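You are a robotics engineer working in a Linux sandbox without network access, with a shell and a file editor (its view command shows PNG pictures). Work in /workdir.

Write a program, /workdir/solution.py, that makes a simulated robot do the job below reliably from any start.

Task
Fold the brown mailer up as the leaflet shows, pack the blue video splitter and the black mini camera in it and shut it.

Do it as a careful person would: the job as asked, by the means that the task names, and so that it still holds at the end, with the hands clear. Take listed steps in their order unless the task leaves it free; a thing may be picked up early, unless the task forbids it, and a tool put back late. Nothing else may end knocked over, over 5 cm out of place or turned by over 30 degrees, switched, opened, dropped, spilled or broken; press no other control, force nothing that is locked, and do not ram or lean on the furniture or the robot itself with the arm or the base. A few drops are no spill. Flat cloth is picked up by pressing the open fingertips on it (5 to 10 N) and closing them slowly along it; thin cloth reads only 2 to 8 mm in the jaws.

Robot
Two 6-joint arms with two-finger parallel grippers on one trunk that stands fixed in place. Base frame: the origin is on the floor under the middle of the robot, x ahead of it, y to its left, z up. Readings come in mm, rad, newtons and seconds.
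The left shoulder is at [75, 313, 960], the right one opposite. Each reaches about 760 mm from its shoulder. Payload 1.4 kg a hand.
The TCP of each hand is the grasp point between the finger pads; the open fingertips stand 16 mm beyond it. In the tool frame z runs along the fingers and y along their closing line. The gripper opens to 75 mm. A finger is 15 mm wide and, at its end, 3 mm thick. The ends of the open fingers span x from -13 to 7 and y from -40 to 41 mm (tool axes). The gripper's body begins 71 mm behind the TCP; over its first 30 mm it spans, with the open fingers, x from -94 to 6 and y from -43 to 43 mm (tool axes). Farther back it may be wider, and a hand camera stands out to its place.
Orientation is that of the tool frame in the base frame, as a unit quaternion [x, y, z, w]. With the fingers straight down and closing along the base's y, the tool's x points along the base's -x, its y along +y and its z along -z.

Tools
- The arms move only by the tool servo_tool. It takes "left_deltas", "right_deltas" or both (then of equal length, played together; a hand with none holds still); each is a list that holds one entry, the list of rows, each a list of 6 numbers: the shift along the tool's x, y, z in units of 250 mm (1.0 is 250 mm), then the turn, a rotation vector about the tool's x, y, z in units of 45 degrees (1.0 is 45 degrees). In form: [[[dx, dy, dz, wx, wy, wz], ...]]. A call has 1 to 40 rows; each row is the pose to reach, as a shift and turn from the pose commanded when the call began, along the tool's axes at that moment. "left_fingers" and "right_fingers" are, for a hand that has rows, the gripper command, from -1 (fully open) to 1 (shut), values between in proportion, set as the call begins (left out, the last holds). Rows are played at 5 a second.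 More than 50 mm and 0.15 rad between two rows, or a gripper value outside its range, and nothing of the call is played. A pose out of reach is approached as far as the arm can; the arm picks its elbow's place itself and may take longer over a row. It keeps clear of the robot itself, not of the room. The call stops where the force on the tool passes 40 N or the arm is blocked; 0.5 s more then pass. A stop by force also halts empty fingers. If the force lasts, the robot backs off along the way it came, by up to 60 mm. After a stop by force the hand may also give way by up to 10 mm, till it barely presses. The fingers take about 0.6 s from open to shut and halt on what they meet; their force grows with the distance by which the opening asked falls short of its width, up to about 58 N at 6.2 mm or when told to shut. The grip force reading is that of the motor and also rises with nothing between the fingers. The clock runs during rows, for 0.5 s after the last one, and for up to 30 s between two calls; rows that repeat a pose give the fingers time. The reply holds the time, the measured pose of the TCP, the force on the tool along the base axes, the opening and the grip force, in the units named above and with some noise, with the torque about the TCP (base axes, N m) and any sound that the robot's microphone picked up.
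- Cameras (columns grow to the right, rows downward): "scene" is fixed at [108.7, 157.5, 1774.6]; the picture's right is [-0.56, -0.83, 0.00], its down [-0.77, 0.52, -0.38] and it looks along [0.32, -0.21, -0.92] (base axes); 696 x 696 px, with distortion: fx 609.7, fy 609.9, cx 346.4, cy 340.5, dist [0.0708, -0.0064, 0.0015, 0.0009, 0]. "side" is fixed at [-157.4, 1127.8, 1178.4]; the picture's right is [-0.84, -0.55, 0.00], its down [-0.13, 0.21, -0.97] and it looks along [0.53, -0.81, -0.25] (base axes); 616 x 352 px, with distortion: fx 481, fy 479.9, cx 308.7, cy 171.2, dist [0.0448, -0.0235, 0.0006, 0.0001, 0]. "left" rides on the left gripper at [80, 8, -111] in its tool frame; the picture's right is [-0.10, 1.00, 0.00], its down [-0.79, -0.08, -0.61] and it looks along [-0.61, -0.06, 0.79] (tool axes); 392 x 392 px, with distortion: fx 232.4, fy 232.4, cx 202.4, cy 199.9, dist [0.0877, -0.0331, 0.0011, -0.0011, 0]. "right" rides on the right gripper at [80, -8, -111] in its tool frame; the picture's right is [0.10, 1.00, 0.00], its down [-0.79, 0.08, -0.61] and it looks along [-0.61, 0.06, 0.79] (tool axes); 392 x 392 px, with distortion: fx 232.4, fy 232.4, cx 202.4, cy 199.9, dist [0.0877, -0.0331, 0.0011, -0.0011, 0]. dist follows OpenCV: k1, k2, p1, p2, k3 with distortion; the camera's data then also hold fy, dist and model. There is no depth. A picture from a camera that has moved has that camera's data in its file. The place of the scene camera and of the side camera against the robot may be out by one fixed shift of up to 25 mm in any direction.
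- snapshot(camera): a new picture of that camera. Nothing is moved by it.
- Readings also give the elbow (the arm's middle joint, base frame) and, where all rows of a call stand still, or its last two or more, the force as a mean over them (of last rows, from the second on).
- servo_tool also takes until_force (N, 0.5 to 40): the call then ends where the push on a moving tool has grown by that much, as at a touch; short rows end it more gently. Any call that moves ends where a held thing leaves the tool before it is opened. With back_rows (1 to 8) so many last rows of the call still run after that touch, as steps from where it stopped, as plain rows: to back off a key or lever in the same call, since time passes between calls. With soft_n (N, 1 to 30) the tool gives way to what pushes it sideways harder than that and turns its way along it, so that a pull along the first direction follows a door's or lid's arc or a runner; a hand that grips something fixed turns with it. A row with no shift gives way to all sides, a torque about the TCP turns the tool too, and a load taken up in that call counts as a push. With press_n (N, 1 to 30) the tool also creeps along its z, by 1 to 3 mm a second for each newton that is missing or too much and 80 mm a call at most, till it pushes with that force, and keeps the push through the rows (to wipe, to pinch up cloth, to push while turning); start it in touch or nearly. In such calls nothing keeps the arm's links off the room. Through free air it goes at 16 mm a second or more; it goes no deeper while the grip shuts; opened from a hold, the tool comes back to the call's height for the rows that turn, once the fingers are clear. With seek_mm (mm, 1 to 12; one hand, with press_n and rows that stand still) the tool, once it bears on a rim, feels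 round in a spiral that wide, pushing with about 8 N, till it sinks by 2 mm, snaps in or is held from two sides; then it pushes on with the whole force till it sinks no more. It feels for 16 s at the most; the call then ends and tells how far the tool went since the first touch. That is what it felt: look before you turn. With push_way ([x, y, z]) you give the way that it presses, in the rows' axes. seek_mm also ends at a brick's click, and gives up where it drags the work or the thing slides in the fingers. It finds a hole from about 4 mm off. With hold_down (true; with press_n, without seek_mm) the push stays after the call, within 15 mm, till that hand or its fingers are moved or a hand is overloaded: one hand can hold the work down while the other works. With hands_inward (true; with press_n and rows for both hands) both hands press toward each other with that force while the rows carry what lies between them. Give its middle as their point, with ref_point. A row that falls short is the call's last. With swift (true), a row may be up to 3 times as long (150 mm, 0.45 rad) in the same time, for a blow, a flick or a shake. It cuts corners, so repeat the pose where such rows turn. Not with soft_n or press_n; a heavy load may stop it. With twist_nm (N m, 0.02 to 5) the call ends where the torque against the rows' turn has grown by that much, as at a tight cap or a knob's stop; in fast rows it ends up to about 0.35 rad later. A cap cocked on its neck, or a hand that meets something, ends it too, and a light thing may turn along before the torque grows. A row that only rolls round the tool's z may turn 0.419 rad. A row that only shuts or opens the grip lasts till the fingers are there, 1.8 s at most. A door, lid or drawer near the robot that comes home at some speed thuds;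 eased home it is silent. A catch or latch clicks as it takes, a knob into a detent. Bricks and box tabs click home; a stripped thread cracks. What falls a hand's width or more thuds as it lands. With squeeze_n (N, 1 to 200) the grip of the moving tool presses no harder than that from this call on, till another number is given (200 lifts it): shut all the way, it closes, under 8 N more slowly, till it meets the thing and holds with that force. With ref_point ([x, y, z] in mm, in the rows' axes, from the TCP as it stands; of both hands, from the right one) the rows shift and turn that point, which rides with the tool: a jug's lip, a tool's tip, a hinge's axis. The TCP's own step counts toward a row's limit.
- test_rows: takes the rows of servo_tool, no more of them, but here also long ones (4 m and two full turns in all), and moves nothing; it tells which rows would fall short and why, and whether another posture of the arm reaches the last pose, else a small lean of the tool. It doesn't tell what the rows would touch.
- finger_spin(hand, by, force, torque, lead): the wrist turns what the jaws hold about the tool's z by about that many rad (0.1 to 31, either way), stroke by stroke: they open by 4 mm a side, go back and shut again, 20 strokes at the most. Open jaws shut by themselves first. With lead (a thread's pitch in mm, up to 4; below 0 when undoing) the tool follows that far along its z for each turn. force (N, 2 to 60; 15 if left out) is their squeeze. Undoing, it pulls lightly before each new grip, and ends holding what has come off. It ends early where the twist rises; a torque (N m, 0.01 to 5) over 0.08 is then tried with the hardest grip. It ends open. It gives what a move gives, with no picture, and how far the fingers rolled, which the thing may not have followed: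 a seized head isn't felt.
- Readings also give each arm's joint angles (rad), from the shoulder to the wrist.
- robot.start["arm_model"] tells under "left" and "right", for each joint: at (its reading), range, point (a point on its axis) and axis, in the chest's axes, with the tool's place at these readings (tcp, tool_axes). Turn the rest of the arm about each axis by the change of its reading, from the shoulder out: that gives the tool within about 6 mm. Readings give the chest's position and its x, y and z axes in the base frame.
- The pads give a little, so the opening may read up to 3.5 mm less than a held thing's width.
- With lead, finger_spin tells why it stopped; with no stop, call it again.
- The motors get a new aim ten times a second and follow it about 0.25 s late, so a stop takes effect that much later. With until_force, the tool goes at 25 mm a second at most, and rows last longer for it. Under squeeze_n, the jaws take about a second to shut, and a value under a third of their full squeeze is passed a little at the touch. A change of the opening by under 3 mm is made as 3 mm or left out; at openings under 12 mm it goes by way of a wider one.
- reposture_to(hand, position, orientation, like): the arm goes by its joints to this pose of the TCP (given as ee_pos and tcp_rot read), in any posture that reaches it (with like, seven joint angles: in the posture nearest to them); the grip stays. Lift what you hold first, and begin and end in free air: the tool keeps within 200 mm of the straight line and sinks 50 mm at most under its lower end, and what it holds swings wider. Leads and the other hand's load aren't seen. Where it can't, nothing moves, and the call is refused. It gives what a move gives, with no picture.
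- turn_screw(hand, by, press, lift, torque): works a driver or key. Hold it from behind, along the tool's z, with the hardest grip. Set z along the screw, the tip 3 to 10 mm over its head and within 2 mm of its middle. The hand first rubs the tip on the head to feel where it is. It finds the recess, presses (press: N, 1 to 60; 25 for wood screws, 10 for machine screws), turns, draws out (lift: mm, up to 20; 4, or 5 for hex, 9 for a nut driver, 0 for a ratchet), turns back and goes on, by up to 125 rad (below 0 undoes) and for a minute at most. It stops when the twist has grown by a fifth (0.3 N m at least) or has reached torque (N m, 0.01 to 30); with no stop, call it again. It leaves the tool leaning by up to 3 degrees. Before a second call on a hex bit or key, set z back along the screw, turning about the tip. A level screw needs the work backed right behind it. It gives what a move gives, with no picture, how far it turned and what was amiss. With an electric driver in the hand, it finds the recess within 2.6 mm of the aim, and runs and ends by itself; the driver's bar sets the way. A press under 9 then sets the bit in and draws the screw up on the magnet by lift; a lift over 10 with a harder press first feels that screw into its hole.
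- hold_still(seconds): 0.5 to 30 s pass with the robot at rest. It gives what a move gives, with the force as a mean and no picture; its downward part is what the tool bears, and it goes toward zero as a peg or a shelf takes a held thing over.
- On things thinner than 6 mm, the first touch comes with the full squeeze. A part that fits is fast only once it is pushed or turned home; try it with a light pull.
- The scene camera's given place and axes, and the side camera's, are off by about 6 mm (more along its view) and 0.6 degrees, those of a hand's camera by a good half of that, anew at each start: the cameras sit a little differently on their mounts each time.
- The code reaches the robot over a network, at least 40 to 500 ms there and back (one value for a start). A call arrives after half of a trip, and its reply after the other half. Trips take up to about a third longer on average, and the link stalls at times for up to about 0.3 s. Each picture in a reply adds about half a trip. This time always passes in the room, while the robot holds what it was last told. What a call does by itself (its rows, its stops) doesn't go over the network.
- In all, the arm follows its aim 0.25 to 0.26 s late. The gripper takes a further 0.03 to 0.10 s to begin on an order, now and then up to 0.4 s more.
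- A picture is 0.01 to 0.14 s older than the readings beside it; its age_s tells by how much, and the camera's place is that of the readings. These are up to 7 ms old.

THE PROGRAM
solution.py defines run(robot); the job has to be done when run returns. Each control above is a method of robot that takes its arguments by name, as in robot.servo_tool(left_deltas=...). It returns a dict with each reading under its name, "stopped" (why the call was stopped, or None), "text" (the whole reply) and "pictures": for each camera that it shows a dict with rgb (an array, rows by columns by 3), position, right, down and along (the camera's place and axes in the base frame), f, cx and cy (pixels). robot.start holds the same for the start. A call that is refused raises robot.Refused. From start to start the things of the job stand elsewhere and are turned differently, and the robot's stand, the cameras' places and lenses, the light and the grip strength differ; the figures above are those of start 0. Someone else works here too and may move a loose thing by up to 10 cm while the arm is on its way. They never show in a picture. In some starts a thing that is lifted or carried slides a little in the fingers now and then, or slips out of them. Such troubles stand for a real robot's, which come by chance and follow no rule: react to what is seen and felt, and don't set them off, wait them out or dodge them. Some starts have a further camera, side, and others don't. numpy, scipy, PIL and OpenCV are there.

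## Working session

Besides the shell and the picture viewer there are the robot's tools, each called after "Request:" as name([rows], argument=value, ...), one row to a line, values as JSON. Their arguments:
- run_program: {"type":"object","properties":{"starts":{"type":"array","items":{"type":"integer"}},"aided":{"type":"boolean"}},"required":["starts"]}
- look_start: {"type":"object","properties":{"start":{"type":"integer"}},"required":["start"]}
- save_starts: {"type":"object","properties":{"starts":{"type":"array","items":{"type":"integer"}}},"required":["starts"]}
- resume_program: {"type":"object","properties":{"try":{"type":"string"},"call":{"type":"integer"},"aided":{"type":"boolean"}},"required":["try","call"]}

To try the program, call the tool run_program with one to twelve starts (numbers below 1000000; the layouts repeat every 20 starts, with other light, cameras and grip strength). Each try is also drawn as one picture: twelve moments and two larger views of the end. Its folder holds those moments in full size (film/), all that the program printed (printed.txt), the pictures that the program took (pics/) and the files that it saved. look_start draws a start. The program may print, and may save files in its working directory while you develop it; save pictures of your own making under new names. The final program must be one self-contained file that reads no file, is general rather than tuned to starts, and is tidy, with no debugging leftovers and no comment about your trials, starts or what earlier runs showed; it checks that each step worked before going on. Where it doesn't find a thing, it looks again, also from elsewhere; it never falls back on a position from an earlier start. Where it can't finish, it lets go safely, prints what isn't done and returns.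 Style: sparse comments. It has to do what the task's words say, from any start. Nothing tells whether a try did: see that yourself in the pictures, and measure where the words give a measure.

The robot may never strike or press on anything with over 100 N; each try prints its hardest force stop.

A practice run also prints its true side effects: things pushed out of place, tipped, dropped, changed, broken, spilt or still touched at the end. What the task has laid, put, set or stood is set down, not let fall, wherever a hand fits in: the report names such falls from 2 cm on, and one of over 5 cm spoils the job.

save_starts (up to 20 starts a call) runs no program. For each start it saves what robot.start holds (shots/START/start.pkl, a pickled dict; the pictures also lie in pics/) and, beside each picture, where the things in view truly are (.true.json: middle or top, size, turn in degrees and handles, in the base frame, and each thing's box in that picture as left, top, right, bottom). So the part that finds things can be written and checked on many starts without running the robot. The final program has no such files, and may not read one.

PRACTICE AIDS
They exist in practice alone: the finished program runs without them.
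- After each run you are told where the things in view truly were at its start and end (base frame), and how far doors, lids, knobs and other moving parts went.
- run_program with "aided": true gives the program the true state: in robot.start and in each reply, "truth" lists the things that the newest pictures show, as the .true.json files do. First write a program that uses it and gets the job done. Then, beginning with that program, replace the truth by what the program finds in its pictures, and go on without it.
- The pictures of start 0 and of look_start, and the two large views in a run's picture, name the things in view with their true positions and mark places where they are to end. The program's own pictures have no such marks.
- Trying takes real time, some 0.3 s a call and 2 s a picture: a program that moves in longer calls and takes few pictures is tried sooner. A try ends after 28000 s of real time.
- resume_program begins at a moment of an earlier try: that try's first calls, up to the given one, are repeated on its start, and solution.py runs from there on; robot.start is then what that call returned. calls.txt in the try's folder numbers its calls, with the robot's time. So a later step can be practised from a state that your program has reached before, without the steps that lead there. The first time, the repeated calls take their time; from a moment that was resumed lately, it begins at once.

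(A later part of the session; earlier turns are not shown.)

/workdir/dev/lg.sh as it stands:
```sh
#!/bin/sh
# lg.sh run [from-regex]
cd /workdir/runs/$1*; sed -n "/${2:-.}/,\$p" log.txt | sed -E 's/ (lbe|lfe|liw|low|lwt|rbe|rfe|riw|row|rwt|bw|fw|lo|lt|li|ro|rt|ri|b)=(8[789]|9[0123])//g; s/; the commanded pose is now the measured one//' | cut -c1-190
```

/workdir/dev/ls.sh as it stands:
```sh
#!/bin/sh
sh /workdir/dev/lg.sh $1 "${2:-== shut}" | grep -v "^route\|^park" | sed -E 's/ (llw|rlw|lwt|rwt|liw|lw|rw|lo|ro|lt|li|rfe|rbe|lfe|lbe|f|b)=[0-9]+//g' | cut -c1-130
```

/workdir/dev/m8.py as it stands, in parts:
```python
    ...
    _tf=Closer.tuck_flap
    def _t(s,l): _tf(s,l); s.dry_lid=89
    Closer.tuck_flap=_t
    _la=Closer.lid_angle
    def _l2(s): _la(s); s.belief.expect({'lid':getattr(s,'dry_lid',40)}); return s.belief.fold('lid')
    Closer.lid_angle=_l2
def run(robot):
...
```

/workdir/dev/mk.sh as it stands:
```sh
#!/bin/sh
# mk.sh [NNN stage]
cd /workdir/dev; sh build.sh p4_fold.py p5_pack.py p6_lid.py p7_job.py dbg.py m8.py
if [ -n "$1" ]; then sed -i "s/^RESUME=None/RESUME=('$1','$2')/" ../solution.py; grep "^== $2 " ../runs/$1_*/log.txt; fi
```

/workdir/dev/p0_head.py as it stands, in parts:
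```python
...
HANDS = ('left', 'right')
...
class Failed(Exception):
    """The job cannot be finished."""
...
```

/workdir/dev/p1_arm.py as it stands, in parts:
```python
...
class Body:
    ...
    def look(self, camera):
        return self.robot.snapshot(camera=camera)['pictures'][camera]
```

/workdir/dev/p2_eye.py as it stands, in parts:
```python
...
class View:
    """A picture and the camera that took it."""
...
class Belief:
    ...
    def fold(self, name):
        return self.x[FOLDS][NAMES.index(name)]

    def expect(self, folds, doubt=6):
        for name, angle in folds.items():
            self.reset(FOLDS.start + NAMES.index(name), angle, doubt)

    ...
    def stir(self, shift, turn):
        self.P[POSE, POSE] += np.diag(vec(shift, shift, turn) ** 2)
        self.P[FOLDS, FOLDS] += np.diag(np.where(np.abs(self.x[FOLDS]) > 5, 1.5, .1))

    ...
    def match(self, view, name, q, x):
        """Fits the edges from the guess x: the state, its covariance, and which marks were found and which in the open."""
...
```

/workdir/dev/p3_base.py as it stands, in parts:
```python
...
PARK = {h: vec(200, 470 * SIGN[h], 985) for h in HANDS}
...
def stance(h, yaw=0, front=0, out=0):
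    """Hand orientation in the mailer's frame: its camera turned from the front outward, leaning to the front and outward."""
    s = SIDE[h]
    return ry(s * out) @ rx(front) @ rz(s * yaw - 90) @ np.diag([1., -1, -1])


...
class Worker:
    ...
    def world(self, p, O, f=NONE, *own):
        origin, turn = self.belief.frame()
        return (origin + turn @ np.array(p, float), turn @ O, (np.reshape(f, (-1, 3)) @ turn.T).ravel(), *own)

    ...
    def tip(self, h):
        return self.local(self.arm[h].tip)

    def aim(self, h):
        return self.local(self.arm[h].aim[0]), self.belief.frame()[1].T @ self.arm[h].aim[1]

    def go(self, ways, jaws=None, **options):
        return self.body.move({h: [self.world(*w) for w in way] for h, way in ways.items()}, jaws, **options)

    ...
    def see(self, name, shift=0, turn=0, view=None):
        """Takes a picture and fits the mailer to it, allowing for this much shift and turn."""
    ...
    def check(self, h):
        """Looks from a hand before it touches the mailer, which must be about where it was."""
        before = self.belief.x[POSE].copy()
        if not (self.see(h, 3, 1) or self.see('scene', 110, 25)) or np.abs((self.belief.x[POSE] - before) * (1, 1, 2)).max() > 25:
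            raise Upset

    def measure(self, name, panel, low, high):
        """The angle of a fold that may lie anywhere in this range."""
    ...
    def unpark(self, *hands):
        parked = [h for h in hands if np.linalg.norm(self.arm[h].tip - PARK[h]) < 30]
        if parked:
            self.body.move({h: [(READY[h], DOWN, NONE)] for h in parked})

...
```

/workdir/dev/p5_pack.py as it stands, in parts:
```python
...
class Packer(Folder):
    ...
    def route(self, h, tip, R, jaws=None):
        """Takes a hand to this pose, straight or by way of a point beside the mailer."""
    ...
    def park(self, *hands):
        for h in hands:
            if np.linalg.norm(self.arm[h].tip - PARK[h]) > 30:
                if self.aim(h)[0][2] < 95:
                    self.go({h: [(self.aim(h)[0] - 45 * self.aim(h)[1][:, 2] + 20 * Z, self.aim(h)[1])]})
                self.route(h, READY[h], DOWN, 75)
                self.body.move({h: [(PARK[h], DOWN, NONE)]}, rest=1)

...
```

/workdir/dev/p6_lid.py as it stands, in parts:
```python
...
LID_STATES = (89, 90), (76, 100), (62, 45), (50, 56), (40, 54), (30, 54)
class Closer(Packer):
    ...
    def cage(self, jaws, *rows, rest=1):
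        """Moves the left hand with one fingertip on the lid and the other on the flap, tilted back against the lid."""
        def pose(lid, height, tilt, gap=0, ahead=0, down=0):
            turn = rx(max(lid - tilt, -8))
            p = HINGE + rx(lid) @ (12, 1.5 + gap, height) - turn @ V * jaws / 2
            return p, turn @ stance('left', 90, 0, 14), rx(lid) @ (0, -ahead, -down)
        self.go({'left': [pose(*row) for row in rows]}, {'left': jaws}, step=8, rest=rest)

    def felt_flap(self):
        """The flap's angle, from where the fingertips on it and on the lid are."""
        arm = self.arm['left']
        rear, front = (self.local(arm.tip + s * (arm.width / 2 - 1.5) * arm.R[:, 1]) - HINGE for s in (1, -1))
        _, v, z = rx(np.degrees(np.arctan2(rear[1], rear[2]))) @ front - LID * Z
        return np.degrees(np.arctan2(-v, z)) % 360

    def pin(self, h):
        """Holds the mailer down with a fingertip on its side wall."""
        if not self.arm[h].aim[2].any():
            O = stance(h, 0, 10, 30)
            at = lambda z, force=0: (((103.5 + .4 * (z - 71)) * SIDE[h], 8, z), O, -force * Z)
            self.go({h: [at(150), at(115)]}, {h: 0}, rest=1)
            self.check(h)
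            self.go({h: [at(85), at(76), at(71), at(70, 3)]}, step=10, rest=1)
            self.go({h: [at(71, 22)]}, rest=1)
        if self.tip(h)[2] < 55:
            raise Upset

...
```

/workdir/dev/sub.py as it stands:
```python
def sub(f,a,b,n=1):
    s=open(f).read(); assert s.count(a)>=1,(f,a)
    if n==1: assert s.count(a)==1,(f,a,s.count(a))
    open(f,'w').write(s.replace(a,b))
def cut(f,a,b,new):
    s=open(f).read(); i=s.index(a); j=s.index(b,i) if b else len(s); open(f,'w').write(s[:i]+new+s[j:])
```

View /tmp/a.png

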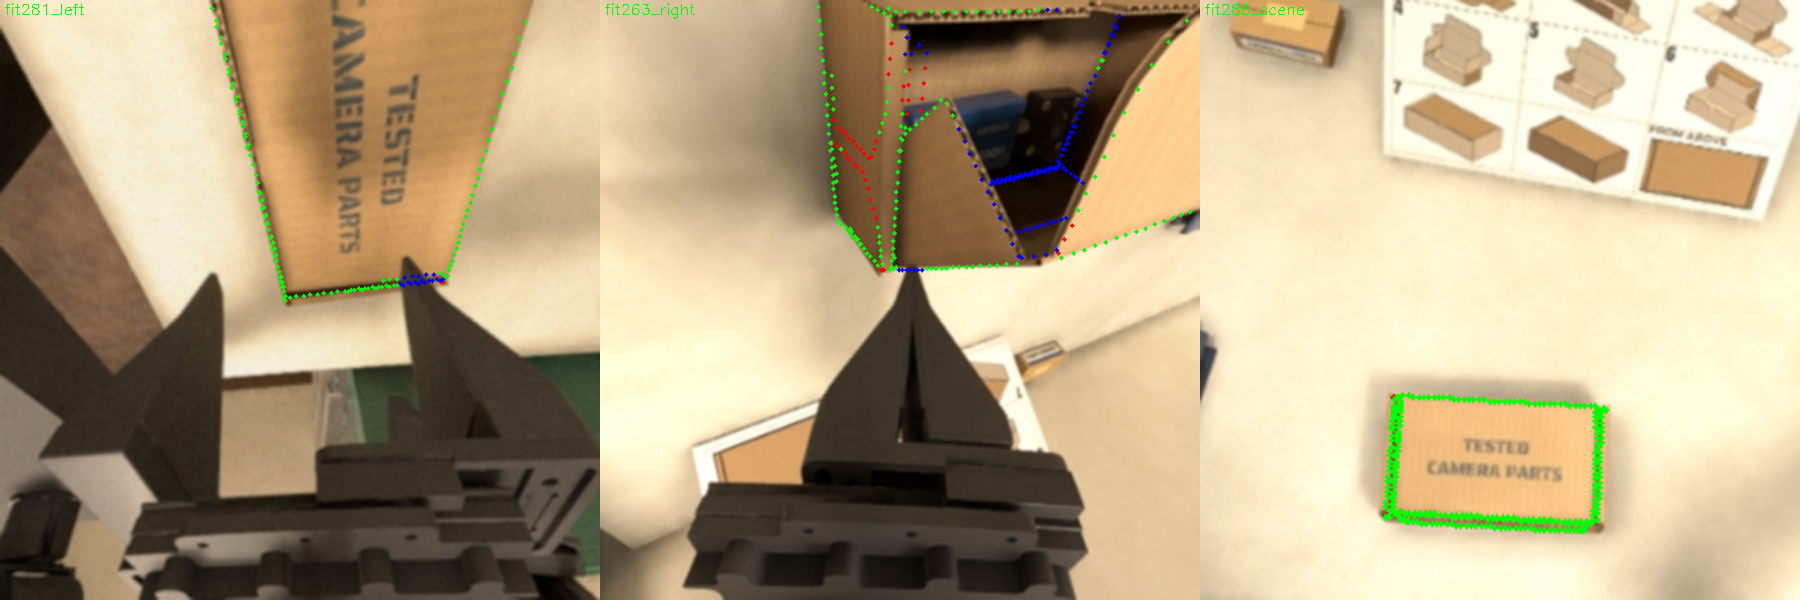

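```bash
cd /workdir/dev && python3 - <<'E'
from sub import *
cut('p6_lid.py',"    def pin(self, h)",None,'''    def pin_pose(self, z, force=0):
        """The right fingertips over the side wall, where they hold the mailer down."""
        return (103.5 + .4 * (z - 71), 8, z), stance('right', 0, 10, 30), -force * Z

    def lid_state(self):
        """Looks at lid and flap from the right."""
        h, belief = 'right', self.belief
        if np.linalg.norm(self.arm[h].tip - PARK[h]) < 30:
            self.route(h, *self.world(*self.pin_pose(150))[:2])
        self.go({h: [self.pin_pose(150), self.pin_pose(125)]}, {h: 0}, rest=1)
        view = View(self.body.look(h))
        belief.stir(3, 1)

        def agreement(folds):
            belief.expect(folds)
            _, _, found, in_sight = belief.match(view, h, self.arm[h].q, belief.x)
            return 2 * len(found) - len(in_sight)
        belief.expect(max(({'lid': lid, 'flap': flap} for lid, flap in LID_STATES), key=agreement))
        if not self.see(h, 3, 1, view):
            self.see('scene', 110, 25)
            raise Upset
        return belief.fold('lid'), belief.fold('flap')

    def tuck_flap(self):
        """Squeezes the flap in against the lid, and brings both down behind the front wall."""
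        h, lid = 'left', self.belief.fold('lid')
        self.cage(75, (lid, 90, 46, 17), (20 + lid / 2, 66, 50, 1, .5, 5))
        self.cage(75, (43, 60, 49, 0, .3, 7.5))
        self.go({}, {h: 65}, rest=2)
        self.cage(65, (43, 54, 43, 0, 1.8, 5.5))
        for jaws in (56, 51, 46):
            self.go({}, {h: jaws}, rest=2)
            if self.felt_flap() > 112:
                self.cage(jaws, (55, 54, 37, 0, 5, 5.3), (64, 55, 42, 0, 7, 4.5))
                self.cage(jaws, (74, 58, 64, 0, 7.5, 2))
                self.cage(75, (79, 58, 75, 0, 7, 1.5))
                return self.cage(75, (91, 60, 88, 0, 12), rest=10)

    def shut(self):
        h, o, away = 'left', 'right', ((-90, -20, 215), stance('left', 60, 10, 15))
        lid, flap = self.lid_state()
        if lid > 84:
            self.park(*HANDS)
            return self.measure('scene', 'lid', 50, 95) > 80
        if lid > 56 and flap < 75:
            raise Failed('tuck the flap in')
        self.go({o: [self.pin_pose(z) for z in (85, 76, 71)] + [self.pin_pose(70, 3)]}, step=10, rest=1)
        self.go({o: [self.pin_pose(71, 22)]}, rest=1)
        if self.tip(o)[2] < 55:
            raise Upset
        self.unpark(h)
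        self.go({h: [away]}, {h: 75})
        self.cage(75, (min(lid, 46), 118, 46, 32))
        self.check(h)
        if lid > 56:
            self.cage(75, (lid, 85, lid, 25), (lid, 85, lid, 0, 2), (91, 85, 88, 0, 12), rest=25)
        else:
            self.tuck_flap()
        p, O = self.aim(h)
        self.go({h: [(p, O)]}, {h: 75}, rest=1)
        self.go({h: [(p + 20 * Z, O), ((*p[:2], 200), O), away]}, step=30)
        self.go({o: [self.pin_pose(72)]})
''')
sub('m8.py',"_la=Closer.lid_angle","_la=Closer.lid_state")
sub('m8.py',"return s.belief.fold('lid')\n    Closer.lid_angle=_l2","return s.belief.fold('lid'),50\n    Closer.lid_state=_l2")
E
sh mk.sh;  python3 dry.py 0 3 19 | grep -v "grip\|lock:"; sh mk.sh 032 tuckw > /dev/null
```

```text
Traceback (most recent call last):
  File "/workdir/dev/dry.py", line 55, in <module>
    f=Fake(i); G['run'](f); print('start',i,'time',round(f.t),'calls',f.n)
               ~~~~~~~~^^^
  File "<string>", line 1594, in run
  File "<string>", line 1429, in work
  File "<string>", line 701, in insist
  File "<string>", line 1567, in g
  File "<string>", line 1390, in shut
TypeError: _t() missing 1 required positional argument: 'l'
```

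Request:
resume_program(try="032_start219", call=248)

```text
start 219: the program ran to its end; ended at 506 s after 39 calls; force stops 0; side effects: none; picture: runs/042_start219/film.png
truly, at the start (base frame, mm): brown mailer middle [388.0, 49.0, 741.0], turned -106.0 degrees; blue video splitter middle [599.0, -200.0, 750.0], turned 143.0 degrees; brown mailer inside top [392.0, 48.0, 743.0], turned -106.0 degrees; black mini camera middle [556.0, 269.0, 751.0], turned 23.0 degrees; folded work shorts middle [408.0, 528.0, 764.0], turned -89.0 degrees; folded work shorts middle [402.0, 519.0, 748.0], turned -91.0 degrees; top tool cabinet drawer middle [551.0, -650.0, 872.0], slid to 0.0 (shut 0.0, open 375.0); brown mailer right inner wall middle [329.0, -159.0, 741.0], turned to 0.0 degrees (shut 90.0, open 0.0); second tool cabinet drawer middle [551.0, -650.0, 779.0], slid to 0.0 (shut 0.0, open 375.0); brown mailer right wall top middle [339.0, -124.0, 741.0], turned to 0.0 degrees (shut 90.0, open 0.0); brown mailer left front ear middle [336.0, 201.0, 741.0], turned to -0.0 degrees (shut 90.0, open 0.0); brown mailer left inner wall middle [447.0, 258.0, 741.0], turned to 0.0 degrees (shut 90.0, open 0.0); brown mailer right outer wall middle [349.0, -88.0, 741.0], turned to -0.0 degrees (shut 90.0, open 0.0); brown mailer left wall top middle [437.0, 222.0, 741.0], turned to 0.0 degrees (shut 90.0, open 0.0); brown mailer right back ear middle [440.0, -102.0, 741.0], turned to 0.0 degrees (shut 90.0, open 0.0); third tool cabinet drawer middle [551.0, -650.0, 685.0], slid to 0.0 (shut 0.0, open 375.0)
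truly, at the end (base frame, mm): brown mailer middle [382.0, 62.0, 741.0], turned -85.0 degrees; blue video splitter middle [401.0, 40.0, 753.0], turned -83.0 degrees; folded work shorts middle [408.0, 528.0, 764.0], turned -89.0 degrees; folded work shorts middle [402.0, 519.0, 748.0], turned -91.0 degrees; brown mailer left wall top middle [372.0, 167.0, 810.0], turned to 78.2 degrees (shut 90.0, open 0.0); top tool cabinet drawer middle [551.0, -650.0, 872.0], slid to 0.0 (shut 0.0, open 375.0); brown mailer left outer wall middle [372.0, 170.0, 776.0], turned to 89.7 degrees (shut 90.0, open 0.0); brown mailer left inner wall middle [372.0, 163.0, 777.0], turned to 101.1 degrees (shut 90.0, open 0.0); brown mailer left lid wing middle [374.0, 159.0, 782.0], turned to 89.1 degrees (shut 90.0, open 0.0); second tool cabinet drawer middle [551.0, -650.0, 779.0], slid to 0.0 (shut 0.0, open 375.0)
truly, parts that move: top tool cabinet drawer slides from 0 (shut) to 375 (open) mm: 0 at the start, 0 to 0 on the way, 0 at the end; brown mailer right inner wall turns from 90 (shut) to 0 (open) degrees: 0 at the start, 0 to 90.9 on the way, 90.5 at the end; second tool cabinet drawer slides from 0 (shut) to 375 (open) mm: 0 at the start, 0 to 0 on the way, 0 at the end; brown mailer right wall top turns from 90 (shut) to 0 (open) degrees: 0 at the start, 0 to 89.9 on the way, 89.9 at the end; brown mailer left front ear turns from 90 (shut) to 0 (open) degrees: -0 at the start, -0 to -0 on the way, -0 at the end; brown mailer left inner wall turns from 90 (shut) to 0 (open) degrees: 0 at the start, 0 to 101.1 on the way, 101.1 at the end; brown mailer right outer wall turns from 90 (shut) to 0 (open) degrees: -0 at the start, -0 to 89.7 on the way, 89.6 at the end; brown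 mailer left wall top turns from 90 (shut) to 0 (open) degrees: 0 at the start, 0 to 78.4 on the way, 78.2 at the end
The mailer is packed and shut.
```

```bash
cd /workdir/dev && sh ls.sh 042
```

```text
== shut call 261 wall 58
lid_state:5 #262 462s R 124,9,124 e-1,1,-1 F0,0,1 w0/39  
  see right OK 180 225 pose 381.5,54.9,-85.2 moved -1.7,-0.4,0.6 l=39
shut:8 #264 465s R 104,7,71 e1,-1,1 F2,-1,6 w0/39  
shut:9 #265 467s R 107,2,65 e4,-6,-6 F-1,1,20 w0/39  
shut:13 #266 470s L -89,-20,213 e1,-0,-2 F-2,-1,-1 w75/0  
cage:6 #267 473s L 11,-26,187 e-1,-0,-1 F-3,-1,-1 w75/0  
  see left OK 133 144 pose 381.3,53.7,-85.6 moved -0.1,-1.2,-0.4 l=38
cage:6 #269 476s L 12,-14,120 e-0,4,-8 F1,-2,3 w75/1  
cage:6 #270 477s L 12,-9,110 e0,9,-8 F1,0,2 w75/0  
tuck_flap:5 #271 479s L 12,-8,109 e0,10,-9 F-1,-3,1 w65/1  
cage:6 #272 480s L 12,-10,106 e-0,-1,-4 F2,-1,3 w65/1  
tuck_flap:8 #273 481s L 12,-7,105 e0,3,-5 F2,1,3 w56/3  
  felt 122
cage:6 #274 483s L 14,-18,79 e2,-2,-5 F2,2,3 w56/4  
cage:6 #275 484s L 12,-19,83 e0,5,1 F-1,-1,6 w56/4  
cage:6 #276 486s L 13,-28,74 e1,7,-5 F0,-1,5 w75/0  
cage:6 #277 488s L 13,-30,65 e1,9,-3 F1,1,13 w75/0  
shut:21 #278 490s L 13,-29,67 e1,9,-1 F-1,-0,1 w75/0  
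shut:22 #279 492s L -93,-20,216 e-3,-0,1 F0,-0,-1 w75/0  
shut:23 #280 494s R 105,9,72 e1,1,0 F-1,4,-0 w0/40  
  AGAIN shut
lid_state:5 #281 495s R 126,7,123 e1,-1,-2 F0,0,2 w0/40  
  see right OK 378 394 pose 377.5,54.4,-85.3 moved -3.9,0.8,0.3 l=92 ri=96
  see scene OK 336 344 pose 380.2,53.8,-84.9 moved 2.7,-0.6,0.4 l=93 ri=96
  see scene OK 422 432 pose 380.4,53.8,-84.9 moved 0.3,-0.1,0.0 l=87 ri=96
  MEASURE scene lid 87 true nan lead 85.9
== end call 287 wall 153
```

```bash
cd /workdir/dev && python3 - <<'E'
from sub import *
sub('m8.py',"def _t(s,l): _tf(s,l);","def _t(s): _tf(s);")
E
sh mk.sh;  python3 dry.py 0 3 19 | grep -v "grip\|lock:"
```

```text
The mailer is packed and shut.
start 0 time 558 calls 251
The mailer is packed and shut.
start 3 time 498 calls 227
The mailer is packed and shut.
start 19 time 529 calls 239
```

Request:
run_program(starts=[300,301,302,303,304,305,306,307,308,309,310,311], aided=true)

```text
start 300: the program ran to its end; ended at 634 s after 311 calls; force stops 0; side effects: none; picture: runs/043_start300/film.png
truly, at the start (base frame, mm): brown mailer middle [388.0, 78.0, 741.0], turned -107.0 degrees; blue video splitter middle [634.0, -148.0, 750.0], turned 117.0 degrees; brown mailer inside top [392.0, 77.0, 743.0], turned -107.0 degrees; black mini camera middle [640.0, 245.0, 751.0], turned -14.0 degrees; brown mailer left front ear middle [337.0, 230.0, 741.0], turned to -0.0 degrees (shut 90.0, open 0.0); brown mailer left outer wall middle [428.0, 215.0, 741.0], turned to -0.0 degrees (shut 90.0, open 0.0); brown mailer left wall top middle [439.0, 251.0, 741.0], turned to 0.0 degrees (shut 90.0, open 0.0); brown mailer front wall middle [299.0, 105.0, 741.0], turned to 0.0 degrees (shut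 90.0, open 0.0); brown mailer left inner wall middle [450.0, 286.0, 741.0], turned to 0.0 degrees (shut 90.0, open 0.0); brown mailer left back ear middle [513.0, 178.0, 741.0], turned to 0.0 degrees (shut 90.0, open 0.0); top tool cabinet drawer middle [551.0, -600.0, 872.0], slid to 0.0 (shut 0.0, open 375.0); brown mailer back wall middle [477.0, 52.0, 741.0], turned to -0.0 degrees (shut 90.0, open 0.0); brown mailer right front ear middle [263.0, -21.0, 741.0], turned to -0.0 degrees (shut 90.0, open 0.0); second tool cabinet drawer middle [551.0, -600.0, 779.0], slid to 0.0 (shut 0.0, open 375.0); brown mailer right outer wall middle [347.0, -58.0, 741.0], turned to -0.0 degrees (shut 90.0, open 0.0); brown mailer left lid wing middle [600.0, 143.0, 741.0], turned to 0.0 degrees (shut 90.0, open 0.0)
truly, at the end (base frame, mm): brown mailer middle [397.0, 101.0, 741.0], turned -90.0 degrees; blue video splitter middle [416.0, 79.0, 753.0], turned -95.0 degrees; brown mailer inside top [401.0, 101.0, 743.0], turned -90.0 degrees; black mini camera middle [415.0, 158.0, 754.0], turned -96.0 degrees; folded work shorts middle [408.0, 578.0, 764.0], turned -89.0 degrees; folded work shorts middle [402.0, 569.0, 748.0], turned -91.0 degrees; brown mailer left lid wing middle [439.0, 213.0, 868.0], turned to 52.4 degrees (shut 90.0, open 0.0); brown mailer left wall top middle [397.0, 206.0, 810.0], turned to 88.9 degrees (shut 90.0, open 0.0); brown mailer left front ear middle [364.0, 206.0, 774.0], turned to 89.5 degrees (shut 90.0, open 0.0); brown mailer left outer wall middle [397.0, 209.0, 776.0], turned to 89.6 degrees (shut 90.0, open 0.0); brown mailer left inner wall middle [397.0, 202.0, 776.0], turned to 90.5 degrees (shut 90.0, open 0.0); top tool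 cabinet drawer middle [551.0, -600.0, 872.0], slid to 0.0 (shut 0.0, open 375.0); brown mailer left back ear middle [430.0, 206.0, 775.0], turned to 89.5 degrees (shut 90.0, open 0.0); second tool cabinet drawer middle [551.0, -600.0, 779.0], slid to 0.0 (shut 0.0, open 375.0)
truly, parts that move: brown mailer left front ear turns from 90 (shut) to 0 (open) degrees: -0 at the start, -77.6 to 172 on the way, 89.5 at the end; brown mailer left outer wall turns from 90 (shut) to 0 (open) degrees: -0 at the start, -0.1 to 90.4 on the way, 89.6 at the end; brown mailer left wall top turns from 90 (shut) to 0 (open) degrees: 0 at the start, 0 to 98.1 on the way, 88.9 at the end; brown mailer front wall turns from 90 (shut) to 0 (open) degrees: 0 at the start, 0 to 161.1 on the way, 89.5 at the end; brown mailer left inner wall turns from 90 (shut) to 0 (open) degrees: 0 at the start, 0 to 106.9 on the way, 90.5 at the end; brown mailer left back ear turns from 90 (shut) to 0 (open) degrees: 0 at the start, 0 to 172 on the way, 89.5 at the end; top tool cabinet drawer slides from 0 (shut) to 375 (open) mm: 0 at the start, 0 to 0 on the way, 0 at the end; brown mailer back wall turns from 90 (shut) to 0 (open) degrees: -0 at the start, -0.1 to 91.4 on the way, 89 at the end
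Stopped at: fold the flap. Not done: fold the flap, tuck the wings in, shut the lid

start 301: the program ran to its end; ended at 576 s after 304 calls; force stops 0; side effects: none; picture: runs/043_start301/film.png
truly, at the start (base frame, mm): brown mailer middle [391.0, 34.0, 741.0], turned -120.0 degrees; blue video splitter middle [596.0, -238.0, 750.0], turned -26.0 degrees; brown mailer inside top [394.0, 32.0, 743.0], turned -120.0 degrees; black mini camera middle [642.0, 243.0, 751.0], turned -34.0 degrees; brown mailer left front ear middle [376.0, 194.0, 741.0], turned to -0.0 degrees (shut 90.0, open 0.0); brown mailer front wall middle [310.0, 80.0, 741.0], turned to 0.0 degrees (shut 90.0, open 0.0); brown mailer left outer wall middle [461.0, 158.0, 741.0], turned to 0.0 degrees (shut 90.0, open 0.0); brown mailer left wall top middle [480.0, 190.0, 741.0], turned to -0.0 degrees (shut 90.0, open 0.0); brown mailer left inner wall middle [498.0, 222.0, 741.0], turned to -0.0 degrees (shut 90.0, open 0.0); brown mailer left back ear middle [535.0, 103.0, 741.0], turned to 0.0 degrees (shut 90.0, open 0.0); brown mailer back wall middle [471.0, -12.0, 741.0], turned to 0.0 degrees (shut 90.0, open 0.0); brown mailer right front ear middle [246.0, -34.0, 742.0], turned to -0.0 degrees (shut 90.0, open 0.0); brown mailer right outer wall middle [320.0, -90.0, 741.0], turned to -0.0 degrees (shut 90.0, open 0.0); folded work shorts middle [408.0, 478.0, 764.0], turned -89.0 degrees; folded work shorts middle [402.0, 469.0, 748.0], turned -91.0 degrees; brown mailer left lid wing middle [612.0, 49.0, 742.0], turned to 0.0 degrees (shut 90.0, open 0.0)
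truly, at the end (base frame, mm): brown mailer middle [383.0, 25.0, 741.0], turned -86.0 degrees; blue video splitter middle [405.0, 5.0, 753.0], turned 95.0 degrees; brown mailer inside top [387.0, 26.0, 743.0], turned -86.0 degrees; black mini camera middle [395.0, 89.0, 754.0], turned -176.0 degrees; folded work shorts middle [408.0, 478.0, 764.0], turned -89.0 degrees; folded work shorts middle [402.0, 469.0, 748.0], turned -91.0 degrees; top tool cabinet drawer middle [551.0, -700.0, 872.0], slid to 0.0 (shut 0.0, open 375.0); brown mailer left wall top middle [375.0, 130.0, 810.0], turned to 88.0 degrees (shut 90.0, open 0.0); brown mailer left front ear middle [342.0, 127.0, 774.0], turned to 89.5 degrees (shut 90.0, open 0.0)
truly, parts that move: brown mailer left front ear turns from 90 (shut) to 0 (open) degrees: -0 at the start, -76.7 to 172 on the way, 89.5 at the end; brown mailer front wall turns from 90 (shut) to 0 (open) degrees: 0 at the start, 0 to 160.8 on the way, 89.3 at the end; brown mailer left outer wall turns from 90 (shut) to 0 (open) degrees: 0 at the start, -0.1 to 90.4 on the way, 89.6 at the end; brown mailer left wall top turns from 90 (shut) to 0 (open) degrees: -0 at the start, -0 to 97.7 on the way, 88 at the end; brown mailer left inner wall turns from 90 (shut) to 0 (open) degrees: -0 at the start, -0 to 111.4 on the way, 91.2 at the end; brown mailer left back ear turns from 90 (shut) to 0 (open) degrees: 0 at the start, 0 to 172 on the way, 89.5 at the end; brown mailer back wall turns from 90 (shut) to 0 (open) degrees: 0 at the start, 0 to 91.4 on the way, 91.1 at the end; brown mailer right front ear turns from 90 (shut) to 0 (open) degrees: -0 at the start, -76.7 to 172 on the way, 89.5 at the end
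The mailer is packed and shut.

start 302: the program ran to its end; ended at 575 s after 295 calls; force stops 0; side effects: none; picture: runs/043_start302/film.png
truly, at the start (base frame, mm): brown mailer middle [278.0, 110.0, 741.0], turned -84.0 degrees; blue video splitter middle [457.0, -160.0, 750.0], turned -155.0 degrees; brown mailer inside top [282.0, 111.0, 743.0], turned -84.0 degrees; black mini camera middle [500.0, 337.0, 751.0], turned -38.0 degrees; brown mailer right outer wall middle [294.0, -31.0, 741.0], turned to -0.0 degrees (shut 90.0, open 0.0); brown mailer right wall top middle [299.0, -68.0, 741.0], turned to 0.0 degrees (shut 90.0, open 0.0); folded work shorts middle [358.0, 578.0, 764.0], turned -89.0 degrees; brown mailer right inner wall middle [303.0, -105.0, 741.0], turned to 0.0 degrees (shut 90.0, open 0.0); brown mailer right front ear middle [202.0, -30.0, 741.0], turned to -0.0 degrees (shut 90.0, open 0.0); folded work shorts middle [352.0, 569.0, 748.0], turned -91.0 degrees; brown mailer right back ear middle [384.0, -10.0, 741.0], turned to 0.0 degrees (shut 90.0, open 0.0); brown mailer front wall middle [186.0, 100.0, 741.0], turned to 0.0 degrees (shut 90.0, open 0.0); brown mailer back wall middle [371.0, 121.0, 741.0], turned to -0.0 degrees (shut 90.0, open 0.0); brown mailer right lid wing middle [476.0, 10.0, 741.0], turned to 0.0 degrees (shut 90.0, open 0.0); brown mailer lid middle [462.0, 131.0, 741.0], turned to -0.0 degrees (shut 90.0, open 0.0); brown mailer left inner wall middle [254.0, 326.0, 741.0], turned to 0.0 degrees (shut 90.0, open 0.0)
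truly, at the end (base frame, mm): brown mailer middle [388.0, 104.0, 741.0], turned -81.0 degrees; blue video splitter middle [406.0, 85.0, 753.0], turned -78.0 degrees; brown mailer inside top [392.0, 104.0, 743.0], turned -81.0 degrees; black mini camera middle [393.0, 165.0, 754.0], turned -82.0 degrees; folded work shorts middle [358.0, 578.0, 764.0], turned -89.0 degrees; folded work shorts middle [352.0, 569.0, 748.0], turned -91.0 degrees; top tool cabinet drawer middle [501.0, -600.0, 872.0], slid to 0.0 (shut 0.0, open 375.0); brown mailer left wall top middle [371.0, 208.0, 810.0], turned to 88.6 degrees (shut 90.0, open 0.0); second tool cabinet drawer middle [501.0, -600.0, 779.0], slid to 0.0 (shut 0.0, open 375.0); brown mailer left front ear middle [339.0, 202.0, 774.0], turned to 89.5 degrees (shut 90.0, open 0.0); brown mailer left outer wall middle [371.0, 211.0, 776.0], turned to 89.6 degrees (shut 90.0, open 0.0); brown mailer left inner wall middle [372.0, 204.0, 776.0], turned to 90.8 degrees (shut 90.0, open 0.0); brown mailer left lid wing middle [374.0, 200.0, 782.0], turned to 89.1 degrees (shut 90.0, open 0.0); brown mailer left back ear middle [403.0, 213.0, 774.0], turned to 89.5 degrees (shut 90.0, open 0.0); third tool cabinet drawer middle [501.0, -600.0, 685.0], slid to 0.0 (shut 0.0, open 375.0)
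truly, parts that move: brown mailer right outer wall turns from 90 (shut) to 0 (open) degrees: -0 at the start, -0 to 90.4 on the way, 89.6 at the end; brown mailer right wall top turns from 90 (shut) to 0 (open) degrees: 0 at the start, -0.1 to 98.1 on the way, 88.9 at the end; brown mailer right inner wall turns from 90 (shut) to 0 (open) degrees: 0 at the start, 0 to 110.2 on the way, 90.5 at the end; brown mailer right front ear turns from 90 (shut) to 0 (open) degrees: -0 at the start, -78 to 172 on the way, 89.7 at the end; brown mailer right back ear turns from 90 (shut) to 0 (open) degrees: 0 at the start, 0 to 172 on the way, 89.6 at the end; brown mailer front wall turns from 90 (shut) to 0 (open) degrees: 0 at the start, 0 to 161.2 on the way, 89.4 at the end; brown mailer back wall turns from 90 (shut) to 0 (open) degrees: -0 at the start, -0.1 to 91.5 on the way, 91 at the end; brown mailer right lid wing turns from 90 (shut) to 0 (open) degrees: 0 at the start, -2.5 to 107.3 on the way, 89.1 at the end
The mailer is packed and shut.

start 303: the program ran to its end; ended at 523 s after 298 calls; force stops 0; side effects: none; picture: runs/043_start303/film.png
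truly, at the start (base frame, mm): brown mailer middle [355.0, 16.0, 741.0], turned -100.0 degrees; blue video splitter middle [595.0, -207.0, 750.0], turned -154.0 degrees; brown mailer inside top [359.0, 15.0, 743.0], turned -100.0 degrees; black mini camera middle [574.0, 293.0, 751.0], turned -54.0 degrees; folded work shorts middle [408.0, 528.0, 764.0], turned -89.0 degrees; folded work shorts middle [402.0, 519.0, 748.0], turned -91.0 degrees; brown mailer right inner wall middle [317.0, -197.0, 741.0], turned to 0.0 degrees (shut 90.0, open 0.0); top tool cabinet drawer middle [551.0, -650.0, 872.0], slid to 0.0 (shut 0.0, open 375.0); brown mailer right wall top middle [323.0, -161.0, 741.0], turned to 0.0 degrees (shut 90.0, open 0.0); brown mailer left inner wall middle [394.0, 229.0, 741.0], turned to 0.0 degrees (shut 90.0, open 0.0); brown mailer left wall top middle [387.0, 193.0, 741.0], turned to 0.0 degrees (shut 90.0, open 0.0); brown mailer left front ear middle [289.0, 161.0, 741.0], turned to -0.0 degrees (shut 90.0, open 0.0); brown mailer right outer wall middle [330.0, -124.0, 741.0], turned to -0.0 degrees (shut 90.0, open 0.0); second tool cabinet drawer middle [551.0, -650.0, 779.0], slid to 0.0 (shut 0.0, open 375.0); brown mailer right front ear middle [242.0, -97.0, 741.0], turned to -0.0 degrees (shut 90.0, open 0.0); brown mailer left outer wall middle [381.0, 156.0, 741.0], turned to -0.0 degrees (shut 90.0, open 0.0)
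truly, at the end (base frame, mm): brown mailer middle [398.0, 53.0, 741.0], turned -91.0 degrees; blue video splitter middle [417.0, 27.0, 753.0], turned -91.0 degrees; brown mailer inside top [402.0, 53.0, 743.0], turned -91.0 degrees; black mini camera middle [415.0, 114.0, 754.0], turned -90.0 degrees; folded work shorts middle [408.0, 528.0, 764.0], turned -89.0 degrees; folded work shorts middle [402.0, 519.0, 748.0], turned -91.0 degrees; top tool cabinet drawer middle [551.0, -650.0, 872.0], slid to 0.0 (shut 0.0, open 375.0); brown mailer left wall top middle [399.0, 158.0, 810.0], turned to 87.9 degrees (shut 90.0, open 0.0); brown mailer left front ear middle [366.0, 159.0, 774.0], turned to 89.5 degrees (shut 90.0, open 0.0); second tool cabinet drawer middle [551.0, -650.0, 779.0], slid to 0.0 (shut 0.0, open 375.0); brown mailer left outer wall middle [399.0, 162.0, 776.0], turned to 89.6 degrees (shut 90.0, open 0.0); brown mailer left inner wall middle [399.0, 155.0, 776.0], turned to 91.5 degrees (shut 90.0, open 0.0); brown mailer left lid wing middle [400.0, 151.0, 782.0], turned to 89.1 degrees (shut 90.0, open 0.0)
truly, parts that move: brown mailer right inner wall turns from 90 (shut) to 0 (open) degrees: 0 at the start, 0 to 111.9 on the way, 90.5 at the end; top tool cabinet drawer slides from 0 (shut) to 375 (open) mm: 0 at the start, 0 to 0 on the way, 0 at the end; brown mailer right wall top turns from 90 (shut) to 0 (open) degrees: 0 at the start, -0.1 to 97.8 on the way, 89.8 at the end; brown mailer left inner wall turns from 90 (shut) to 0 (open) degrees: 0 at the start, 0 to 112.4 on the way, 91.5 at the end; brown mailer left wall top turns from 90 (shut) to 0 (open) degrees: 0 at the start, 0 to 97.9 on the way, 87.9 at the end; brown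 mailer left front ear turns from 90 (shut) to 0 (open) degrees: -0 at the start, -77 to 172 on the way, 89.5 at the end; brown mailer right outer wall turns from 90 (shut) to 0 (open) degrees: -0 at the start, -0.1 to 90.4 on the way, 89.6 at the end; second tool cabinet drawer slides from 0 (shut) to 375 (open) mm: 0 at the start, 0 to 0 on the way, 0 at the end
The mailer is packed and shut.

start 304: the program ran to its end; ended at 561 s after 324 calls; force stops 0; side effects: none; picture: runs/043_start304/film.png
truly, at the start (base frame, mm): brown mailer middle [441.0, 12.0, 741.0], turned -61.0 degrees; blue video splitter middle [674.0, -166.0, 750.0], turned 27.0 degrees; brown mailer inside top [444.0, 14.0, 743.0], turned -61.0 degrees; black mini camera middle [668.0, 292.0, 751.0], turned 23.0 degrees; folded work shorts middle [458.0, 528.0, 764.0], turned -89.0 degrees; folded work shorts middle [452.0, 519.0, 748.0], turned -91.0 degrees; top tool cabinet drawer middle [601.0, -650.0, 872.0], slid to 0.0 (shut 0.0, open 375.0); second tool cabinet drawer middle [601.0, -650.0, 779.0], slid to 0.0 (shut 0.0, open 375.0); third tool cabinet drawer middle [601.0, -650.0, 685.0], slid to 0.0 (shut 0.0, open 375.0); brown mailer left inner wall middle [334.0, 200.0, 741.0], turned to 0.0 degrees (shut 90.0, open 0.0); brown mailer right front ear middle [425.0, -148.0, 741.0], turned to -0.0 degrees (shut 90.0, open 0.0); brown mailer left wall top middle [352.0, 168.0, 741.0], turned to 0.0 degrees (shut 90.0, open 0.0); brown mailer right inner wall middle [547.0, -177.0, 741.0], turned to 0.0 degrees (shut 90.0, open 0.0)
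truly, at the end (base frame, mm): brown mailer middle [365.0, 65.0, 741.0], turned -88.0 degrees; blue video splitter middle [388.0, 41.0, 753.0], turned 95.0 degrees; brown mailer inside top [369.0, 65.0, 743.0], turned -88.0 degrees; black mini camera middle [380.0, 125.0, 754.0], turned -88.0 degrees; folded work shorts middle [458.0, 528.0, 764.0], turned -89.0 degrees; folded work shorts middle [452.0, 519.0, 748.0], turned -91.0 degrees; brown mailer left wall top middle [361.0, 170.0, 810.0], turned to 88.1 degrees (shut 90.0, open 0.0); brown mailer left front ear middle [328.0, 169.0, 774.0], turned to 89.6 degrees (shut 90.0, open 0.0); brown mailer left outer wall middle [361.0, 174.0, 776.0], turned to 89.6 degrees (shut 90.0, open 0.0); brown mailer left inner wall middle [361.0, 167.0, 776.0], turned to 91.3 degrees (shut 90.0, open 0.0); brown mailer left lid wing middle [363.0, 163.0, 782.0], turned to 89.1 degrees (shut 90.0, open 0.0); brown mailer left back ear middle [393.0, 172.0, 774.0], turned to 89.5 degrees (shut 90.0, open 0.0)
truly, parts that move: top tool cabinet drawer slides from 0 (shut) to 375 (open) mm: 0 at the start, 0 to 0 on the way, 0 at the end; second tool cabinet drawer slides from 0 (shut) to 375 (open) mm: 0 at the start, 0 to 0 on the way, 0 at the end; third tool cabinet drawer slides from 0 (shut) to 375 (open) mm: 0 at the start, 0 to 0 on the way, 0 at the end; brown mailer left inner wall turns from 90 (shut) to 0 (open) degrees: 0 at the start, 0 to 109.6 on the way, 91.3 at the end; brown mailer right front ear turns from 90 (shut) to 0 (open) degrees: -0 at the start, -77.4 to 172 on the way, 89.7 at the end; brown mailer left wall top turns from 90 (shut) to 0 (open) degrees: 0 at the start, 0 to 98 on the way, 88.1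 at the end; brown mailer right inner wall turns from 90 (shut) to 0 (open) degrees: 0 at the start, -0.1 to 107.3 on the way, 90.6 at the end; brown mailer left front ear turns from 90 (shut) to 0 (open) degrees: -0 at the start, -77.4 to 172 on the way, 89.6 at the end
The mailer is packed and shut.

start 305: the program ran to its end; ended at 538 s after 298 calls; force stops 0; side effects: none; picture: runs/043_start305/film.png
truly, at the start (base frame, mm): brown mailer middle [359.0, 89.0, 741.0], turned -111.0 degrees; blue video splitter middle [594.0, -208.0, 750.0], turned 28.0 degrees; brown mailer inside top [363.0, 88.0, 743.0], turned -111.0 degrees; black mini camera middle [640.0, 243.0, 751.0], turned 33.0 degrees; brown mailer left front ear middle [321.0, 245.0, 741.0], turned to -0.0 degrees (shut 90.0, open 0.0); brown mailer left outer wall middle [410.0, 222.0, 741.0], turned to -0.0 degrees (shut 90.0, open 0.0); brown mailer front wall middle [273.0, 122.0, 741.0], turned to 0.0 degrees (shut 90.0, open 0.0); brown mailer left wall top middle [424.0, 257.0, 741.0], turned to 0.0 degrees (shut 90.0, open 0.0); brown mailer left inner wall middle [437.0, 291.0, 741.0], turned to 0.0 degrees (shut 90.0, open 0.0); brown mailer left back ear middle [492.0, 179.0, 741.0], turned to 0.0 degrees (shut 90.0, open 0.0); brown mailer back wall middle [446.0, 56.0, 741.0], turned to -0.0 degrees (shut 90.0, open 0.0); top tool cabinet drawer middle [551.0, -650.0, 872.0], slid to 0.0 (shut 0.0, open 375.0); brown mailer right front ear middle [227.0, -1.0, 741.0], turned to -0.0 degrees (shut 90.0, open 0.0); second tool cabinet drawer middle [551.0, -650.0, 779.0], slid to 0.0 (shut 0.0, open 375.0); brown mailer right outer wall middle [308.0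, -44.0, 741.0], turned to -0.0 degrees (shut 90.0, open 0.0); brown mailer left lid wing middle [576.0, 137.0, 741.0], turned to 0.0 degrees (shut 90.0, open 0.0)
truly, at the end (base frame, mm): brown mailer middle [385.0, 71.0, 741.0], turned -88.0 degrees; blue video splitter middle [402.0, 46.0, 753.0], turned 94.0 degrees; brown mailer inside top [389.0, 71.0, 743.0], turned -88.0 degrees; black mini camera middle [398.0, 133.0, 754.0], turned -89.0 degrees; folded work shorts middle [408.0, 528.0, 764.0], turned -89.0 degrees; folded work shorts middle [402.0, 519.0, 748.0], turned -91.0 degrees; brown mailer left wall top middle [381.0, 176.0, 810.0], turned to 88.3 degrees (shut 90.0, open 0.0); brown mailer left front ear middle [349.0, 175.0, 774.0], turned to 89.6 degrees (shut 90.0, open 0.0); top tool cabinet drawer middle [551.0, -650.0, 872.0], slid to 0.0 (shut 0.0, open 375.0); brown mailer left outer wall middle [381.0, 180.0, 776.0], turned to 89.6 degrees (shut 90.0, open 0.0); brown mailer left inner wall middle [382.0, 173.0, 776.0], turned to 91.1 degrees (shut 90.0, open 0.0); brown mailer left lid wing middle [383.0, 169.0, 782.0], turned to 89.1 degrees (shut 90.0, open 0.0); brown mailer left back ear middle [413.0, 177.0, 774.0], turned to 89.5 degrees (shut 90.0, open 0.0); second tool cabinet drawer middle [551.0, -650.0, 779.0], slid to 0.0 (shut 0.0, open 375.0)
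truly, parts that move: brown mailer left front ear turns from 90 (shut) to 0 (open) degrees: -0 at the start, -77.4 to 172 on the way, 89.6 at the end; brown mailer left outer wall turns from 90 (shut) to 0 (open) degrees: -0 at the start, -0.1 to 90.4 on the way, 89.6 at the end; brown mailer front wall turns from 90 (shut) to 0 (open) degrees: 0 at the start, 0 to 161 on the way, 89.3 at the end; brown mailer left wall top turns from 90 (shut) to 0 (open) degrees: 0 at the start, 0 to 97.8 on the way, 88.3 at the end; brown mailer left inner wall turns from 90 (shut) to 0 (open) degrees: 0 at the start, 0 to 111.7 on the way, 91.1 at the end; brown mailer left back ear turns from 90 (shut) to 0 (open) degrees: 0 at the start, 0 to 172 on the way, 89.5 at the end; brown mailer back wall turns from 90 (shut) to 0 (open) degrees: -0 at the start, -0.1 to 91.4 on the way, 91.1 at the end; top tool cabinet drawer slides from 0 (shut) to 375 (open) mm: 0 at the start, 0 to 0 on the way, 0 at the end
The mailer is packed and shut.

start 306: the program ran to its end; ended at 543 s after 296 calls; force stops 0; side effects: none; picture: runs/043_start306/film.png
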